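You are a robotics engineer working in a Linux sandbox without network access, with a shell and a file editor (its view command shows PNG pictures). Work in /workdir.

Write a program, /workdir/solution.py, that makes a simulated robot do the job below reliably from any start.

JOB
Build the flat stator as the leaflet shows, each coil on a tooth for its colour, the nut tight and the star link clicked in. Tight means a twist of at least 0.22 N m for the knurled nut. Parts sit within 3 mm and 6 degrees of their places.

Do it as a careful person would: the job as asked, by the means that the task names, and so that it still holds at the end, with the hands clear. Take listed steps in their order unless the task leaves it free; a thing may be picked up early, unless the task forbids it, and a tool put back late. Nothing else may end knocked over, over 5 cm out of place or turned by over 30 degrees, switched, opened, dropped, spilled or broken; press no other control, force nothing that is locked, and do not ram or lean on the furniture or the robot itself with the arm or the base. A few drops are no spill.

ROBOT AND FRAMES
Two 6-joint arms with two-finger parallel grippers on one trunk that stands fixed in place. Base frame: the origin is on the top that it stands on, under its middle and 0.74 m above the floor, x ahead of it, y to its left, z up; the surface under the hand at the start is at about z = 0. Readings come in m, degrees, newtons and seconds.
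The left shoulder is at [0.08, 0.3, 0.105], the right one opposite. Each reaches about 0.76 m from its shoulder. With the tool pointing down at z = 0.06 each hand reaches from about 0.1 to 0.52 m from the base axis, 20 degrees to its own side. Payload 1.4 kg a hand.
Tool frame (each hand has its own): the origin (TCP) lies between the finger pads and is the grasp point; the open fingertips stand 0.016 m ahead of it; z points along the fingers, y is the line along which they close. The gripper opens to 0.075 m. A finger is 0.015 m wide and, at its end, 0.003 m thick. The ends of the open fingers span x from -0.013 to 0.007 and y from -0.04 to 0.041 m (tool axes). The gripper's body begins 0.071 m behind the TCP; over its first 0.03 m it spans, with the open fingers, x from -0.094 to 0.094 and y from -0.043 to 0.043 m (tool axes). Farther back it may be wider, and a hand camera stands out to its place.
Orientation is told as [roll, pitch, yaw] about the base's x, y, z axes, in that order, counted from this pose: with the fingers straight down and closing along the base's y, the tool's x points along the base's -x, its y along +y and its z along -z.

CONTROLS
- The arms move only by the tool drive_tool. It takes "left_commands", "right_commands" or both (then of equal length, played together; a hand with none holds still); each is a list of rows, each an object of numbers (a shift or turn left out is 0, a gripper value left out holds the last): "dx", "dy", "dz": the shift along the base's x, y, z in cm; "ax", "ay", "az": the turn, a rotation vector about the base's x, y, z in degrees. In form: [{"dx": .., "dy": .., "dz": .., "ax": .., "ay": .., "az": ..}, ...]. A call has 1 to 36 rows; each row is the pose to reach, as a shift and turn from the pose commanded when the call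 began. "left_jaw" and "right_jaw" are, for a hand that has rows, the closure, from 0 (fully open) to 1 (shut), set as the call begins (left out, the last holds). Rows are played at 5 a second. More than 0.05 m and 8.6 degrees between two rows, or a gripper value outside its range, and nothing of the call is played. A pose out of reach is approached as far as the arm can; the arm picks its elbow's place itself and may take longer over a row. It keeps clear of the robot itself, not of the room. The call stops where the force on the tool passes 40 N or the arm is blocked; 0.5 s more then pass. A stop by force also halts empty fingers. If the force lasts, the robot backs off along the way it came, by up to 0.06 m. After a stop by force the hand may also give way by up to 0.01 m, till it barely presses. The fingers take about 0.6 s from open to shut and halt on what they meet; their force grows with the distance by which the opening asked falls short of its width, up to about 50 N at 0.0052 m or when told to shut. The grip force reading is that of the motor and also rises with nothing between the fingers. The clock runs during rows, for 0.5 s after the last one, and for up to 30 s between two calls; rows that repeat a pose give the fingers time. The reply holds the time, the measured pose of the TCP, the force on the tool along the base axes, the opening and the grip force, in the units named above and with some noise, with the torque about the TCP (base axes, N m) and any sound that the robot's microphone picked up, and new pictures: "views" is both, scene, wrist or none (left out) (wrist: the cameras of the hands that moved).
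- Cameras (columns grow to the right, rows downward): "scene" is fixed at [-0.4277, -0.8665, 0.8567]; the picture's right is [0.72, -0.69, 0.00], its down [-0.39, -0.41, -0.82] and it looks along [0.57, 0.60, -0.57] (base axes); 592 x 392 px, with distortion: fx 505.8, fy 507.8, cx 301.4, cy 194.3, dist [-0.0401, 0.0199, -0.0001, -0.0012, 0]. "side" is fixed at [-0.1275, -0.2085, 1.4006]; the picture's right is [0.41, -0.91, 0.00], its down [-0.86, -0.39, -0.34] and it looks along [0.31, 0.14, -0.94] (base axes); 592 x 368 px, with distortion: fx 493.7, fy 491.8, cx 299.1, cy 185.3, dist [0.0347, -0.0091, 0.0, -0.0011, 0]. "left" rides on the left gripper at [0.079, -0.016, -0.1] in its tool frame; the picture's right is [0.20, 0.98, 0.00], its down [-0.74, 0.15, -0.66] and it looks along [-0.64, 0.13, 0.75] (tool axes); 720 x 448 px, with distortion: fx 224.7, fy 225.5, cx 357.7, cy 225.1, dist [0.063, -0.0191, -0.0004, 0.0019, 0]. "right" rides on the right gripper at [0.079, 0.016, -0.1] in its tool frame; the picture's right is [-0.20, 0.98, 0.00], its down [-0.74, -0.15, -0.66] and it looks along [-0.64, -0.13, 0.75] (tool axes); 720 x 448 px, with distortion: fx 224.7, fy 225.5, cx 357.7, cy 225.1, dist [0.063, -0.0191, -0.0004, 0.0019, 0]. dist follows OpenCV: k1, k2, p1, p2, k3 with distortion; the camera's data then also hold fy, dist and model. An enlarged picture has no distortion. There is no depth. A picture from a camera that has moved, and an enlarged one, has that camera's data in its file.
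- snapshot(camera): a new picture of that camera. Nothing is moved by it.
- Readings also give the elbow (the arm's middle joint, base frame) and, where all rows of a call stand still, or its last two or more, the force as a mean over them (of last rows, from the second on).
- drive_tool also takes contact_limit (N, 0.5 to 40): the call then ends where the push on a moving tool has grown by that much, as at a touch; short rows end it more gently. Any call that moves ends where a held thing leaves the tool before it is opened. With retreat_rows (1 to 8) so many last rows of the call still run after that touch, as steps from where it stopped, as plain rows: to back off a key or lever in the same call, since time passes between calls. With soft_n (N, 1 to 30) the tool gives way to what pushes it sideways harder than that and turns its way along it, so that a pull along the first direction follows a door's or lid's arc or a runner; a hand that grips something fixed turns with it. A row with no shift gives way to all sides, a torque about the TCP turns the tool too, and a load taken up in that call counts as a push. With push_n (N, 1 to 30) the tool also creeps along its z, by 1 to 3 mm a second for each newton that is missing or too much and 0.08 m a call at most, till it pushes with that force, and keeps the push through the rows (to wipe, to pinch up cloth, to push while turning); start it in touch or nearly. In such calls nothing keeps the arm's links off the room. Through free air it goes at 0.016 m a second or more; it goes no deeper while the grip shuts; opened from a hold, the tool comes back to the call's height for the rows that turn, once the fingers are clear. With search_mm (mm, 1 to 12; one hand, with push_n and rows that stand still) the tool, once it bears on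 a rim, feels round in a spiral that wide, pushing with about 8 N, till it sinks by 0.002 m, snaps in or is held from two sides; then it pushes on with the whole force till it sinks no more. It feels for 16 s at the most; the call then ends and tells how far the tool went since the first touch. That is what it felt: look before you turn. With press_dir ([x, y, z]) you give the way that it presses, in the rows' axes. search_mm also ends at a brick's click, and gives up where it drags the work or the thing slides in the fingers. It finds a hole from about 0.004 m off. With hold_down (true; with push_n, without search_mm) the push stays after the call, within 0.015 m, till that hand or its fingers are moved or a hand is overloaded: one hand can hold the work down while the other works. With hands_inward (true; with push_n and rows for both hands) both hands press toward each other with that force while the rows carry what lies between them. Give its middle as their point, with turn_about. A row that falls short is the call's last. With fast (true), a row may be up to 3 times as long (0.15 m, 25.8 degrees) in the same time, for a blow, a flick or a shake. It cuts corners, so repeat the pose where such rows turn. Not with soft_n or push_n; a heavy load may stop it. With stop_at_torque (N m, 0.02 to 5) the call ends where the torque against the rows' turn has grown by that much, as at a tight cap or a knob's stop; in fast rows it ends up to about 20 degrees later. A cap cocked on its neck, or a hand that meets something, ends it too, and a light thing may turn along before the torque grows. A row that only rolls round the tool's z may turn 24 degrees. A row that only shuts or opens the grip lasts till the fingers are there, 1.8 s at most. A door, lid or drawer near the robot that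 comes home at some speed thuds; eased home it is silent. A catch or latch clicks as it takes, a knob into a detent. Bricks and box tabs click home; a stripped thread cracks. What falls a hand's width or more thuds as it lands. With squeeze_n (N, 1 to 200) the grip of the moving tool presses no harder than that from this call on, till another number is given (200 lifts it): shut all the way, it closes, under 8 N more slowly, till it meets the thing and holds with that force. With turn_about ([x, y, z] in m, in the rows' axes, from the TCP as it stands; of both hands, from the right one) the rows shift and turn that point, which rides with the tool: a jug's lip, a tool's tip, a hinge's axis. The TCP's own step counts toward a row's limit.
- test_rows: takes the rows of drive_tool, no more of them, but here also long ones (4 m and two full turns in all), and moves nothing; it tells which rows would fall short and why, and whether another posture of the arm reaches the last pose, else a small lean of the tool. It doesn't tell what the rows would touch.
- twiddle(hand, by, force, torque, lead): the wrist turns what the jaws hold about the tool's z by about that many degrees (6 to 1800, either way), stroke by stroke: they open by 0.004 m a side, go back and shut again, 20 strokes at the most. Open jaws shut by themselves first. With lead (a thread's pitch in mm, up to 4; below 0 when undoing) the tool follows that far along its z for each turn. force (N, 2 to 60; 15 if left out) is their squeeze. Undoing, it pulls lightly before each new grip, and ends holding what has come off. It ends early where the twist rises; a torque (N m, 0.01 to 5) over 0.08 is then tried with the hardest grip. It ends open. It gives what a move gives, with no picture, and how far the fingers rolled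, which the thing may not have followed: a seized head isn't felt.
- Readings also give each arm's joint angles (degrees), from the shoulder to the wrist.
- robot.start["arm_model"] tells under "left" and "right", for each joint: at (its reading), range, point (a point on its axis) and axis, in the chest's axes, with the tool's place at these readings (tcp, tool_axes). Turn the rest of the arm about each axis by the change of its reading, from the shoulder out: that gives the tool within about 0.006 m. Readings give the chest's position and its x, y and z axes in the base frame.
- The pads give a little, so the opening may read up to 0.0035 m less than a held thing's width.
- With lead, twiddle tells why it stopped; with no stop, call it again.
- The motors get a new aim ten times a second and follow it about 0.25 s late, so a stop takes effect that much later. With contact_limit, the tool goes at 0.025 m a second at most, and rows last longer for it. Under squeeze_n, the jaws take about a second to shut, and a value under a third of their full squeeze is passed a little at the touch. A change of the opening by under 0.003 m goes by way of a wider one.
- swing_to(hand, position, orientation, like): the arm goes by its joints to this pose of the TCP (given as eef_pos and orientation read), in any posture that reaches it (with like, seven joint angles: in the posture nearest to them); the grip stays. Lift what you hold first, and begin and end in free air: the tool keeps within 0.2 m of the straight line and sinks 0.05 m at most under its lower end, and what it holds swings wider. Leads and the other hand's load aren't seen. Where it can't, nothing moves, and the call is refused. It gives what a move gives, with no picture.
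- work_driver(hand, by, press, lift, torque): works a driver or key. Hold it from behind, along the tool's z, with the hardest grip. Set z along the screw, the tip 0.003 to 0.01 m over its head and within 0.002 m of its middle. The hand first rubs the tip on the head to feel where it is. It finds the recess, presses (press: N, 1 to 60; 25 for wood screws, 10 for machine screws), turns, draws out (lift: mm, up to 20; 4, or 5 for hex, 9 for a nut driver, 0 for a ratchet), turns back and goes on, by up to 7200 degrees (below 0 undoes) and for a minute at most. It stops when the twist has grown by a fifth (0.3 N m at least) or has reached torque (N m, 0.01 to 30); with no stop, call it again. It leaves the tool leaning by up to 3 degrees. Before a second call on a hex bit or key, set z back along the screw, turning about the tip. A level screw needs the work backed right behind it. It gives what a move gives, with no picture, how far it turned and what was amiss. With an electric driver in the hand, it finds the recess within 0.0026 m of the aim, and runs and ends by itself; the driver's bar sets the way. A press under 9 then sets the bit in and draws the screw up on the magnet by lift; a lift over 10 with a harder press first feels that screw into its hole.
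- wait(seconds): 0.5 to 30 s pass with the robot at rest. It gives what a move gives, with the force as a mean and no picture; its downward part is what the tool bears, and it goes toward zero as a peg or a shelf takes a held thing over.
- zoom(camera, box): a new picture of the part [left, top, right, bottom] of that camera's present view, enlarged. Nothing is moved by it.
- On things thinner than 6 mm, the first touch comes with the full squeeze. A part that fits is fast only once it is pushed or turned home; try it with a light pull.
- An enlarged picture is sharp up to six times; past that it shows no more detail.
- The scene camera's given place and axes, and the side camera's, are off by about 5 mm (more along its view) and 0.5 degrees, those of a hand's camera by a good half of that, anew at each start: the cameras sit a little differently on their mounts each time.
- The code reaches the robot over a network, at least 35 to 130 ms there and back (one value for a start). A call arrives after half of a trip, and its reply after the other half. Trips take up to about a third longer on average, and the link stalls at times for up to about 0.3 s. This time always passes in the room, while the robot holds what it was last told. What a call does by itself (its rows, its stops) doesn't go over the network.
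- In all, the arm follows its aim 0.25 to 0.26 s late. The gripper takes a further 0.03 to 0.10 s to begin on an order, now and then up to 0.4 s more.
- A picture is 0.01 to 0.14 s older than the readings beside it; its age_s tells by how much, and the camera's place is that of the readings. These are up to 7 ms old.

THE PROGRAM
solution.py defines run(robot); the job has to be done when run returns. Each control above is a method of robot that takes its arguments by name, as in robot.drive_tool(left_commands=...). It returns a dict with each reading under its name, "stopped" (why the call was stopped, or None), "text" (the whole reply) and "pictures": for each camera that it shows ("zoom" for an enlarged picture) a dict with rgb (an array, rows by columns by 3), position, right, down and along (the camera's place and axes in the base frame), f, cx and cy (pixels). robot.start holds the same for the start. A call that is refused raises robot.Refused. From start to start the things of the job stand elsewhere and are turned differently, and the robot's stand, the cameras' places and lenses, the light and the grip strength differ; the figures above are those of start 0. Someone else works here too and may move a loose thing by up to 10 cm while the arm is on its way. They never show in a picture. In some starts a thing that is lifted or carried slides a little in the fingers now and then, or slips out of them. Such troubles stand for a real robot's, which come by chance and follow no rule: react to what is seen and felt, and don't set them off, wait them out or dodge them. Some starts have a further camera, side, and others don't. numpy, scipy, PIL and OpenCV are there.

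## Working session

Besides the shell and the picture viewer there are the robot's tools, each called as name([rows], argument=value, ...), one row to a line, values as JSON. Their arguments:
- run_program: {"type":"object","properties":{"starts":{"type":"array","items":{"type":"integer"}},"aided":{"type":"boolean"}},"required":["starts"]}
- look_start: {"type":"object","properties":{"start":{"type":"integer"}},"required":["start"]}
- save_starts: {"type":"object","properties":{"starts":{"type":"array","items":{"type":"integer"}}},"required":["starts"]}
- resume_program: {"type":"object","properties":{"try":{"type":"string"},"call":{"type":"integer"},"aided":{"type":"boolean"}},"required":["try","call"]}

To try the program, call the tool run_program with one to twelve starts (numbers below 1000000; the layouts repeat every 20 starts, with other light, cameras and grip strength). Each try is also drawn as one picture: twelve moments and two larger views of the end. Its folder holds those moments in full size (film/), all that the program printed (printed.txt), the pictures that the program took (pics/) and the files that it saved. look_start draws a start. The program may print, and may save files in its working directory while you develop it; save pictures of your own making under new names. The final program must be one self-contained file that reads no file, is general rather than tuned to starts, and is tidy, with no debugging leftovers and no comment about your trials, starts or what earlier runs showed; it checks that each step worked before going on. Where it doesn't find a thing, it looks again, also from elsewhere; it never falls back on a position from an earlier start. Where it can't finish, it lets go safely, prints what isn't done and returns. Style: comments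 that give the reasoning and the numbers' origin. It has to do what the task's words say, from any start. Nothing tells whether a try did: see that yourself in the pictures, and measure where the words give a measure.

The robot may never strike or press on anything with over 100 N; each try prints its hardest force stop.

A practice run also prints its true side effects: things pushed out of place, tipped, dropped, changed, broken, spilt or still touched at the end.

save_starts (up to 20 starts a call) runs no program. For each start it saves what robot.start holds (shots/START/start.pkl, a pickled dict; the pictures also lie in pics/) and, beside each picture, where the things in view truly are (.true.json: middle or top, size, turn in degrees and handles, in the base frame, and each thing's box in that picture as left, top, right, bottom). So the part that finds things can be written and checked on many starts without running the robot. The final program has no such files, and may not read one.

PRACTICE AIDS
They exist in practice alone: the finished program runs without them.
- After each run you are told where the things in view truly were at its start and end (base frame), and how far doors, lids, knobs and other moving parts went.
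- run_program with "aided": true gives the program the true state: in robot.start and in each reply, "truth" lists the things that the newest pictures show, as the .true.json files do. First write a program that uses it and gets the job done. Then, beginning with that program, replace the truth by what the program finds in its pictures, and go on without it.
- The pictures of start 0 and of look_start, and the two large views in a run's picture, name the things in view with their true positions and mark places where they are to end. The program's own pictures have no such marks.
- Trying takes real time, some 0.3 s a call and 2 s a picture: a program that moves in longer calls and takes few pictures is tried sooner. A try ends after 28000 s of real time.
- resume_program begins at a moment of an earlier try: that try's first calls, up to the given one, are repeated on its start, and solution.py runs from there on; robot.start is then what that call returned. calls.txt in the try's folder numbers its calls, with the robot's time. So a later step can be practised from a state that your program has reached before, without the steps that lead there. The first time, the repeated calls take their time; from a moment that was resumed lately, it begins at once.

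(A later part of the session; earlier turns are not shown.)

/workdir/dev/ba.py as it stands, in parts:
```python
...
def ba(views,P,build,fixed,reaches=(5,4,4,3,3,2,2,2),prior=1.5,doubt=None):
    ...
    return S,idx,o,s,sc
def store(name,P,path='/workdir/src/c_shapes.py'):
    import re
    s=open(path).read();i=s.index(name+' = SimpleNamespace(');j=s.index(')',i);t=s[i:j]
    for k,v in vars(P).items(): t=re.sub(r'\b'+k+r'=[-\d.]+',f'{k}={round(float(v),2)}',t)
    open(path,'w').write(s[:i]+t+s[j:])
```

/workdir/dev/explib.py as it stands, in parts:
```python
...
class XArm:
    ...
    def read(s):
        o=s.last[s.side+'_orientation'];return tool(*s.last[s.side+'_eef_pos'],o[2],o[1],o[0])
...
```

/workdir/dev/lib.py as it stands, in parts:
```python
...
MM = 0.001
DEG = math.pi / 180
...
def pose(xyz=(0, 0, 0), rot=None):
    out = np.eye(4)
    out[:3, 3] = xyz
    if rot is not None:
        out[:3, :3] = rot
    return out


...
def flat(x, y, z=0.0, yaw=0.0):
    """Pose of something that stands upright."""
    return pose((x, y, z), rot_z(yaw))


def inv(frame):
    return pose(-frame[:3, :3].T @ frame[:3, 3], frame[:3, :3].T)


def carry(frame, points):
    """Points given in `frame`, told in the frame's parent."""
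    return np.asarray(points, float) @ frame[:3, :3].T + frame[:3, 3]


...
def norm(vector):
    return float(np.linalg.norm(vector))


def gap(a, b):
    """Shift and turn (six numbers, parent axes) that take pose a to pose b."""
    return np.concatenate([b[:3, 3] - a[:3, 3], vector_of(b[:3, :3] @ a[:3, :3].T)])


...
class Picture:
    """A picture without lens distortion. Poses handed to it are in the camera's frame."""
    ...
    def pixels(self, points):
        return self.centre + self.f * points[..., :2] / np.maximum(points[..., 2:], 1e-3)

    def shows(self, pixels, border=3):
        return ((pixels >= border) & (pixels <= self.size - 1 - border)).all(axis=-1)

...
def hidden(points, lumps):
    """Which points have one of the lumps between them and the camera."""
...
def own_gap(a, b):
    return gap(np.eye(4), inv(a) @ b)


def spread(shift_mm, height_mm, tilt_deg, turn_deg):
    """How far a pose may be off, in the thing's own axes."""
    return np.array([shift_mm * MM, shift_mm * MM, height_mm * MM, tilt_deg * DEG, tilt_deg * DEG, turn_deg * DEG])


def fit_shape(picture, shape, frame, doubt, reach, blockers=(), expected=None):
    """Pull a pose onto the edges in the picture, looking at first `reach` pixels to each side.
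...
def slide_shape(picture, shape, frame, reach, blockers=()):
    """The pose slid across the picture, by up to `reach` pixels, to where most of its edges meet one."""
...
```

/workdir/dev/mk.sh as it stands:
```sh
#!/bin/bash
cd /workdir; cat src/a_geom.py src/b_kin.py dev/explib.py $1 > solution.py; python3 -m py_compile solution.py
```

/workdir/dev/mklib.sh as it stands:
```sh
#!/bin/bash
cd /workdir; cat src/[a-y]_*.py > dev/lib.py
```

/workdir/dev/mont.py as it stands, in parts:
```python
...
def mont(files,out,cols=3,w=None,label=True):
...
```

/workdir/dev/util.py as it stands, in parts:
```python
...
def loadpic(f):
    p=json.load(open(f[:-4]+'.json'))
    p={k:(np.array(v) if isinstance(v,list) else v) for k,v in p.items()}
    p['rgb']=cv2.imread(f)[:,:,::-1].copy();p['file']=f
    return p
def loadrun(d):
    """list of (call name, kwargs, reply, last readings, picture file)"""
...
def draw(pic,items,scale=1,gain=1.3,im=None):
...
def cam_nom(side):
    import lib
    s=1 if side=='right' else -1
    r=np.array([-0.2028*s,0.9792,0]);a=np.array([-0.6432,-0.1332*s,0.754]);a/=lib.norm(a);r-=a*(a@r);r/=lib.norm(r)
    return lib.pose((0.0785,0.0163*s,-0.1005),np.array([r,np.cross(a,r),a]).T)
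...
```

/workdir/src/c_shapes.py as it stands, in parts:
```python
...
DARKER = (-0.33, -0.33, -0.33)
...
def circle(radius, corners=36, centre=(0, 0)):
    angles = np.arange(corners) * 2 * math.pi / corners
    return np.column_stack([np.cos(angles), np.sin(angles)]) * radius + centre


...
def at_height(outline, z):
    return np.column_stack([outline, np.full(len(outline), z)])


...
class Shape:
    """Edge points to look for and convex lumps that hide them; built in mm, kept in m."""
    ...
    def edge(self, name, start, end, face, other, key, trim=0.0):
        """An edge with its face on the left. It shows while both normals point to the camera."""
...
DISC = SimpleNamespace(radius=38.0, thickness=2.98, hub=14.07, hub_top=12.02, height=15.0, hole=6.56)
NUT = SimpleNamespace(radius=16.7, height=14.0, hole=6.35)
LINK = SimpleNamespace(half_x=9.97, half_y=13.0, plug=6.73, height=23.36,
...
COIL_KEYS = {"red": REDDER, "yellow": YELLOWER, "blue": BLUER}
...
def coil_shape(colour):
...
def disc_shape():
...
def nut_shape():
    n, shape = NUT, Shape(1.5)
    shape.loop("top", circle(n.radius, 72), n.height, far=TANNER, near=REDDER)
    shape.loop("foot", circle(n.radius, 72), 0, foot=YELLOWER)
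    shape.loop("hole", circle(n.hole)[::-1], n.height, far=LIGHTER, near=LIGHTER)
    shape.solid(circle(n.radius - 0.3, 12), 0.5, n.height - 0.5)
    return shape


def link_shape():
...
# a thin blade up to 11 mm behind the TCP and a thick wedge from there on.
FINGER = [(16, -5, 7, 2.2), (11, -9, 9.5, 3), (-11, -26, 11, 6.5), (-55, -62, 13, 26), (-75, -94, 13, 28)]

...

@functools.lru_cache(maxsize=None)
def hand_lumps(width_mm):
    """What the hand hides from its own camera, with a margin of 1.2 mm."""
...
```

View /workdir/dev/m.png

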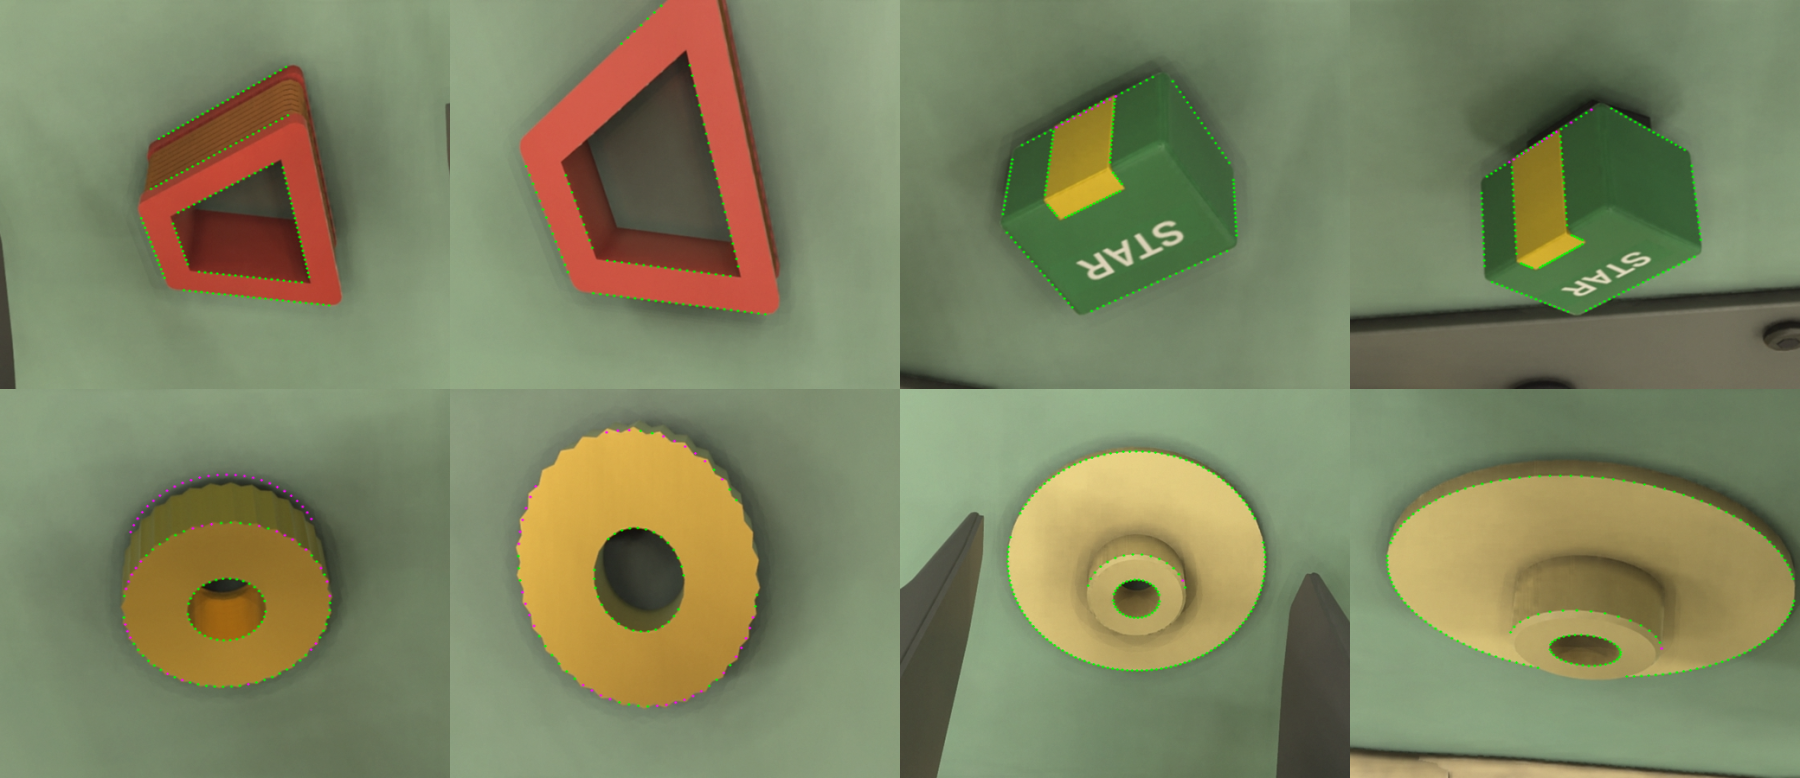

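```bash
cd /workdir
python3 - <<'E'
s=open('/workdir/src/c_shapes.py').read()
s=s.replace('circle(n.radius, 72), 0, foot','circle(n.radius, 72), n.foot, foot').replace('NUT = SimpleNamespace(','NUT = SimpleNamespace(foot=2.5, ')
s=s.replace('''@functools.lru_cache(maxsize=None)
def hand_lumps''','''TIP = SimpleNamespace(heel=-8.0, back=-27.0, thin=2.6, thick=6.0, nose=6.3, end=16.0)


def fingertip_shape(width):
    """The outline of both fingertips as the hand's camera sees it, in the tool's frame."""
    t, shape, front = TIP, Shape(0.7), np.array([1.0, 0, 0])
    lines = [([t.back, 0, -9], [t.heel, 0, t.end], 1.5), ([t.heel, 0, t.end], [3, 0, t.end], 1.5),
             ([t.nose, 0, 13], [t.nose, 2.2, 13], 0.4), ([7, t.thin, 11], [8, t.thick, -9], 1.5)]
    for start, end, trim in lines:
        start, end = np.array([start, end]) + [0, width / MM / 2, 0]
        shape.edge("finger", start, end, front, front, DARKER, trim)
        shape.edge("finger", end * [1, -1, 1], start * [1, -1, 1], front, front, DARKER, trim)
    return shape


@functools.lru_cache(maxsize=None)
def hand_lumps''')
s=s.replace("FINGER = [(16, -5, 7, 2.2), (11, -9, 9.5, 3), (-11, -26, 11, 6.5), (-55, -62, 13, 26), (-75, -94, 13, 28)]","FINGER = [(16, -8, 4, 2.2), (11, -12, 7, 3), (-11, -29, 8.5, 6.5), (-55, -64, 11, 26), (-75, -94, 11, 28)]")
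open('/workdir/src/c_shapes.py','w').write(s)
E
dev/mklib.sh; cd dev; cat > fing.py <<'E'
from ba import *
V=[];S=fingertip_shape(0.0748)
for d in ['006_start2','006_start22','006_start10']:
    for n,kw,r,last,f in loadrun('../runs/'+d):
        if n=='zoom' and kw['camera'] in('left','right') and last[kw['camera']+'_width']>0.07 and r['pictures']['zoom']['f']>600:
            side=kw['camera'];pic=Picture(loadpic(f));F0=inv(cam_nom(side));F=slide_shape(pic,S,F0,40);F[:3,:3]=F0[:3,:3]
            ft=fit_shape(pic,S,F,spread(30,30,.3,.3),20,expected=F0);V.append(dict(file=f,pic=pic,pose=ft.pose,bl=[],expected=F0,side=side,w=last[side+'_width']));print(round(ft.share,2),end=' ')
S=ba(V,TIP,lambda:fingertip_shape(0.0748),['nose','end'],(8,6,5,4,3,3,2,2),doubt=spread(30,30,.3,.3))[0];store('TIP',TIP)
for v in V: g=gap(cam_nom(v['side']),inv(v['pose']));print(v['file'][8:20],v['side'],v['w'],g[:3]/MM,g[3:]/DEG)
G=[]
for s in range(20):
    for side in('left','right'):
        pic=Picture(loadpic(f'../shots/{s}/pics/000_{side}.png'));F0=inv(cam_nom(side));F=slide_shape(pic,S,F0,12);F[:3,:3]=F0[:3,:3]
        ft=fit_shape(pic,S,F,spread(30,30,.3,.3),6,expected=F0)
        if ft.share>.85: G.append(gap(cam_nom(side),inv(ft.pose))[:3]/MM)
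print(len(G),np.mean(G,0),np.std(G,0))
mont([draw(v['pic'],[(S,v['pose'],[])])[50:330] for v in V[::6]],'m.png',2)
E
rm m.png; python3 fing.py
cat > parts1.py <<'E'
from ba import *
import collections
V=pickle.load(open('core_views.pkl','rb'));PV=pickle.load(open('part_views.pkl','rb'))
U=[v for k,v in enumerate(V) if v['share']>.85 and abs(np.array(v['last'][v['side']+'_eef_pos'])-V[k-1]['last'][v['side']+'_eef_pos']).max()>0.005]
SH={'coil':{c:coil_shape(c) for c in COIL_KEYS},'knurled nut':{'nut':nut_shape()},'star link':{'link':link_shape()},'clamp disc':{'disc':disc_shape()}}
res=collections.defaultdict(list);NV=[]
for v in U:
    pic=Picture(loadpic(v['file']))
    for t in v['last']['truth']:
        if t['name'] not in SH: continue
        W=flat(*t['centre'][:2],0,(t['yaw']+(90 if t['name']=='star link' else 0))*DEG);F0=v['pose']@inv(v['W'])@W
        if F0[2,3]<.05 or norm(F0[:3,3])>0.3 or not pic.shows(pic.pixels(F0[:3,3]),50) or hidden(carry(F0,at_height(circle(.025,8),.02)),v['bl']).any(): continue
        k,ft=max([(k,fit_shape(pic,S,F0,spread(20,20,5,5),5,v['bl'])) for k,S in SH[t['name']].items()],key=lambda x:x[1].share)
        if ft.share>.75:
            g=own_gap(F0,ft.pose);res[k].append(np.r_[g[:3]/MM,g[3:]/DEG,100*(norm(F0[:3,3])/norm(ft.pose[:3,3])-1),ft.share])
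            if k=='nut': NV.append(dict(file=v['file'],pose=ft.pose,expected=F0,bl=v['bl']))
for k,r in res.items(): print(k,len(r),np.median(r,0),np.std(r,0))
ba(NV,NUT,nut_shape,['height'],doubt=spread(.5,.1,.05,.1))
E
python3 parts1.py
```

```text
0.14 0.15 0.06 0.11 0.15 0.15 0.11 0.1 0.11 0.17 0.06 0.06 heel=-8.01(0.97), back=-26.96(1.09), thin=4.46(0.46), thick=5.07(0.46)
  finger: n 1849 found 0.17 mean -0.12 mad 0.45 str 0.0
006_start2/p left 0.0751 [-2.31  5.5   2.42] [ 0.   -0.02  0.01]
006_start2/p left 0.0752 [-2.13  5.39  0.4 ] [ 0.01 -0.01  0.  ]
006_start2/p right 0.0752 [0.88 2.2  0.16] [ 0.06 -0.03  0.  ]
006_start2/p right 0.075 [4.62 0.34 0.44] [-0.13 -0.   -0.  ]
006_start22/ left 0.0749 [-0.03  9.55  5.62] [ 0.04 -0.02 -0.01]
006_start22/ left 0.0752 [0.3  9.36 4.45] [ 0.02 -0.01  0.01]
006_start22/ right 0.075 [6.06 3.76 0.61] [-0.18  0.01 -0.01]
006_start22/ right 0.0751 [6.   3.7  1.49] [-0.2   0.   -0.01]
006_start10/ left 0.075 [-0.84  7.   -3.46] [ 0.02 -0.01 -0.01]
006_start10/ left 0.0749 [ 0.1  -4.81  5.99] [0.01 0.   0.01]
006_start10/ right 0.0749 [-1.35  5.12  4.43] [ 0.04 -0.01  0.  ]
006_start10/ right 0.0752 [1.24 4.37 0.7 ] [ 0.05 -0.02  0.  ]
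0 nan nan
red 37 [-0.86 -0.35  0.74  0.22 -0.3   0.29  0.    0.83] [0.6  0.41 0.42 0.6  0.32 0.26 0.28 0.06]
yellow 23 [-0.58  0.26  0.39 -0.05  0.01  0.13  0.02  0.9 ] [0.24 0.17 0.56 0.44 0.81 0.19 0.22 0.06]
blue 22 [0.34 0.01 0.75 0.23 0.03 0.1  0.17 1.  ] [0.4  0.36 0.48 0.42 0.57 0.4  0.2  0.02]
nut 5 [-4.39  0.68 -3.94  0.29  1.73 -0.   -2.01  0.94] [0.91 0.75 0.59 0.48 0.56 0.   0.32 0.01]
link 6 [-2.25 -1.3  -1.35 -0.28  1.48  0.02 -1.    0.92] [0.25 0.42 0.13 0.19 0.37 0.29 0.11 0.  ]
foot=3.59(0.13), radius=16.83(0.04), hole=6.14(0.06)
  foot: n 150 found 0.99 mean -0.13 mad 0.34 str 5.9
  hole: n 172 found 1.00 mean 0.00 mad 0.16 str 40.3
  top: n 342 found 1.00 mean 0.07 mad 0.16 str 20.8
numpy/_core/fromnumeric.py:3860: RuntimeWarning: Mean of empty slice.
  return _methods._mean(a, axis=axis, dtype=dtype,
numpy/_core/_methods.py:144: RuntimeWarning: invalid value encountered in scalar divide
  ret = ret.dtype.type(ret / rcount)
numpy/_core/_methods.py:222: RuntimeWarning: Degrees of freedom <= 0 for slice
  ret = _var(a, axis=axis, dtype=dtype, out=out, ddof=ddof,
numpy/_core/_methods.py:180: RuntimeWarning: invalid value encountered in divide
  arrmean = um.true_divide(arrmean, div, out=arrmean,
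numpy/_core/_methods.py:214: RuntimeWarning: invalid value encountered in scalar divide
  ret = ret.dtype.type(ret / rcount)
```

View /workdir/dev/m.png

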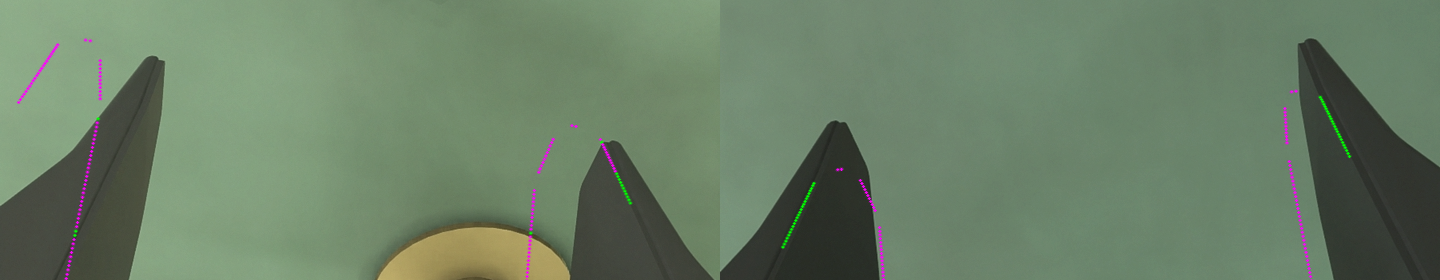

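```bash
cd /workdir && ls -la . src dev exp runs && cat src/a_geom.py src/b_kin.py
```

```text
.:
total 56
drwxr-xr-x 10 agent agent  4096 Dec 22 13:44 .
drwxr-xr-x 22 root  root   4096 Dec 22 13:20 ..
drwxr-xr-x  2 agent agent  4096 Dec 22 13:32 __pycache__
drwxr-xr-x  2 agent agent  4096 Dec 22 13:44 dev
drwxr-xr-x  2 agent agent  4096 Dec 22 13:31 exp
drwxr-xr-x  2 agent agent  4096 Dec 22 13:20 pics
drwxr-xr-x 11 agent agent  4096 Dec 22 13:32 runs
drwxr-xr-x 22 agent agent  4096 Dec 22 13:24 shots
-rw-r--r--  1 agent agent 10967 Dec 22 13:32 solution.py
drwxr-xr-x  2 agent agent  4096 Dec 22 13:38 src
drwxr-xr-x  3 agent agent  4096 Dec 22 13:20 start0

dev:
total 18036
drwxr-xr-x  2 agent agent    4096 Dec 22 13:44 .
drwxr-xr-x 10 agent agent    4096 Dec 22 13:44 ..
-rw-r--r--  1 agent agent 1351586 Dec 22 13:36 a.png
-rw-r--r--  1 agent agent    2316 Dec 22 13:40 ba.py
-rw-r--r--  1 agent agent     421 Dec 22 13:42 cal0.py
-rw-r--r--  1 agent agent    1337 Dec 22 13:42 cal1.py
-rw-r--r--  1 agent agent    1948 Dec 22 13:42 cal2.py
-rw-r--r--  1 agent agent    1073 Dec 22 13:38 core0.py
-rw-r--r--  1 agent agent     808 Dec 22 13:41 core1.py
-rw-r--r--  1 agent agent    1161 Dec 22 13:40 core2.py
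-rw-r--r--  1 agent agent 2255256 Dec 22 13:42 core_views.pkl
-rw-r--r--  1 agent agent   47158 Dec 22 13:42 core_views3.pkl
-rw-r--r--  1 agent agent    3852 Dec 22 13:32 explib.py
-rw-r--r--  1 agent agent    1276 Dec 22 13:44 fing.py
-rw-r--r--  1 agent agent    1439 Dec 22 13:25 k0.py
-rw-r--r--  1 agent agent     720 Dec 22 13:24 layouts.py
-rw-r--r--  1 agent agent   24694 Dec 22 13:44 lib.py
-rw-r--r--  1 agent agent  445311 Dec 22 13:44 m.png
-rw-r--r--  1 agent agent 2906240 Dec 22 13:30 m2.png
-rw-r--r--  1 agent agent 2823173 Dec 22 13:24 m_scene0.png
-rw-r--r--  1 agent agent 2790431 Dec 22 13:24 m_scene1.png
-rw-r--r--  1 agent agent 2767144 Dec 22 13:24 m_side0.png
-rw-r--r--  1 agent agent 2905958 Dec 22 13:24 m_side1.png
-rwxr-xr-x  1 agent agent     122 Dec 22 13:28 mk.sh
-rwxr-xr-x  1 agent agent      57 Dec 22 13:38 mklib.sh
-rw-r--r--  1 agent agent     767 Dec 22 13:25 mont.py
-rw-r--r--  1 agent agent   43703 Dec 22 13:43 part_views.pkl
-rw-r--r--  1 agent agent    1479 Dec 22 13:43 parts0.py
-rw-r--r--  1 agent agent    1362 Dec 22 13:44 parts1.py
-rw-r--r--  1 agent agent    1130 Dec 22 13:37 t.py
-rw-r--r--  1 agent agent    4286 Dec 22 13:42 util.py

exp:
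total 20
drwxr-xr-x  2 agent agent 4096 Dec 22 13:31 .
drwxr-xr-x 10 agent agent 4096 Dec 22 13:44 ..
-rw-r--r--  1 agent agent 2183 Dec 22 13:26 e1.py
-rw-r--r--  1 agent agent 1410 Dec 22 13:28 e2.py
-rw-r--r--  1 agent agent 2370 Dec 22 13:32 e3.py

runs:
total 44
drwxr-xr-x 11 agent agent 4096 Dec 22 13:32 .
drwxr-xr-x 10 agent agent 4096 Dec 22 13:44 ..
drwxr-xr-x  4 agent agent 4096 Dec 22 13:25 002_start15
drwxr-xr-x  4 agent agent 4096 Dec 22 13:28 003_start15
drwxr-xr-x  4 agent agent 4096 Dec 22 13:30 004_start15
drwxr-xr-x  4 agent agent 4096 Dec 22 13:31 005_start10
drwxr-xr-x  4 agent agent 4096 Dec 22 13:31 005_start2
drwxr-xr-x  4 agent agent 4096 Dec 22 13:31 005_start8
drwxr-xr-x  4 agent agent 4096 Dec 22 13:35 006_start10
drwxr-xr-x  4 agent agent 4096 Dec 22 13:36 006_start2
drwxr-xr-x  4 agent agent 4096 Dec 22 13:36 006_start22

src:
total 36
drwxr-xr-x  2 agent agent  4096 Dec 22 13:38 .
drwxr-xr-x 10 agent agent  4096 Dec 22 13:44 ..
-rw-r--r--  1 agent agent  1919 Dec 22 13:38 a_geom.py
-rw-r--r--  1 agent agent  2914 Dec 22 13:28 b_kin.py
-rw-r--r--  1 agent agent 12007 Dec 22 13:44 c_shapes.py
-rw-r--r--  1 agent agent  7858 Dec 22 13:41 d_vision.py
import functools
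import math
from types import SimpleNamespace

import cv2
import numpy as np
from scipy.spatial import ConvexHull
from scipy.spatial.transform import Rotation

MM = 0.001
DEG = math.pi / 180


# ------------------------------------------------------------------ poses

def pose(xyz=(0, 0, 0), rot=None):
    out = np.eye(4)
    out[:3, 3] = xyz
    if rot is not None:
        out[:3, :3] = rot
    return out


def rot_of(vector):
    return cv2.Rodrigues(np.asarray(vector, float).reshape(3, 1))[0]


def vector_of(rot):
    return Rotation.from_matrix(rot[:3, :3]).as_rotvec()


def rot_z(angle):
    c, s = math.cos(angle), math.sin(angle)
    return np.array([[c, -s, 0], [s, c, 0], [0, 0, 1.0]])


def flat(x, y, z=0.0, yaw=0.0):
    """Pose of something that stands upright."""
    return pose((x, y, z), rot_z(yaw))


def inv(frame):
    return pose(-frame[:3, :3].T @ frame[:3, 3], frame[:3, :3].T)


def carry(frame, points):
    """Points given in `frame`, told in the frame's parent."""
    return np.asarray(points, float) @ frame[:3, :3].T + frame[:3, 3]


def yaw_of(frame):
    return math.atan2(frame[1, 0] - frame[0, 1], frame[0, 0] + frame[1, 1])


def tilt_of(frame):
    return math.acos(min(1.0, max(-1.0, frame[2, 2])))


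def wrap(angle):
    return (angle + math.pi) % (2 * math.pi) - math.pi


def norm(vector):
    return float(np.linalg.norm(vector))


def gap(a, b):
    """Shift and turn (six numbers, parent axes) that take pose a to pose b."""
    return np.concatenate([b[:3, 3] - a[:3, 3], vector_of(b[:3, :3] @ a[:3, :3].T)])


def moved(frame, step):
    """The pose shifted and turned about its own origin; the reverse of gap()."""
    return pose(frame[:3, 3] + step[:3], rot_of(step[3:6]) @ frame[:3, :3])


def raised(frame, height):
    return pose((0, 0, height)) @ frame


TOOL_DOWN = np.diag([-1.0, 1.0, -1.0])      # the tool's axes at orientation [0, 0, 0]


# ------------------------------------------------------------- kinematics
# Lengths and ranges are those of robot.start["arm_model"]. Both arms are built
# alike; the left one only counts its joints 1, 5 and 6 the other way round.
# Angles here are zero with the upper arm upright, the forearm level and the
# tool pointing down.

ARM_FOOT = {"left": np.array([0.06, 0.3, 0.105]), "right": np.array([0.06, -0.3, 0.105])}
LINKS = np.array([[0, 0, 0], [0.02, 0, 0], [0, 0, 0.264], [0.245, 0, 0.06],
                  [0, 0, -0.074], [0, 0, 0], [-0.044, 0, -0.1663]])
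AXES = np.array([[0, 0, 1], [0, 1, 0], [0, 1, 0], [0, 1, 0], [-1, 0, 0], [0, 0, -1.0]])
JOINT_LOW = np.radians([-148, -88, -88, -178, -88, -118])
JOINT_HIGH = np.radians([148, 118, 85, -2, 88, 118])


def joints_of(side, reading):
    angles = np.delete(np.array(reading, float), 2) - [0, 0, 90, 90, 90, 0]
    if side == "left":
        angles *= [-1, 1, 1, 1, -1, -1]
    return np.radians(angles)


def chain(side, joints):
    """The tool's pose, and a point on each joint's axis with its direction."""
    place, rot = ARM_FOOT[side], np.eye(3)
    points, axes = [], []
    for link, axis, angle in zip(LINKS, AXES, joints):
        place = place + rot @ link
        points.append(place)
        axes.append(rot @ axis)
        rot = rot @ rot_of(axis * angle)
    return pose(place + rot @ LINKS[6], rot @ TOOL_DOWN), np.array(points), np.array(axes)


def forward(side, joints):
    return chain(side, joints)[0]


def jacobian(side, joints):
    tool, points, axes = chain(side, joints)
    return np.vstack([np.cross(axes, tool[:3, 3] - points).T, axes.T])


def inverse(side, tool):
    """Joint angles (elbow up) for a pose of the tool; None beyond the arm's length."""
    hand = tool[:3, :3] @ TOOL_DOWN
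    wrist = tool[:3, 3] - hand @ LINKS[6] - ARM_FOOT[side]
    swing = math.atan2(wrist[1], wrist[0])
    hand = rot_z(-swing) @ hand
    pitch = math.atan2(hand[0, 2], hand[2, 2])
    lean = math.asin(min(1.0, max(-1.0, hand[1, 2])))
    roll = math.atan2(-hand[1, 0], hand[1, 1])
    out = math.hypot(wrist[0], wrist[1]) - LINKS[1, 0] - LINKS[4, 2] * math.sin(pitch)
    up = wrist[2] - LINKS[4, 2] * math.cos(pitch)
    upper, fore, span = LINKS[2, 2], math.hypot(LINKS[3, 0], LINKS[3, 2]), math.hypot(out, up)
    if not abs(upper - fore) < span < upper + fore:
        return None
    bend = math.acos((span ** 2 - upper ** 2 - fore ** 2) / (2 * upper * fore))
    shoulder = math.atan2(out, up) - math.atan2(fore * math.sin(bend), upper + fore * math.cos(bend))
    elbow = bend - math.atan2(LINKS[3, 0], LINKS[3, 2])
    return np.array([swing, shoulder, elbow, pitch - shoulder - elbow, lean, roll])


def joint_room(joints):
    """The least angle that any joint has left before its end."""
    if joints is None:
        return -math.inf
    return float(min((joints - JOINT_LOW).min(), (JOINT_HIGH - joints).min()))
```

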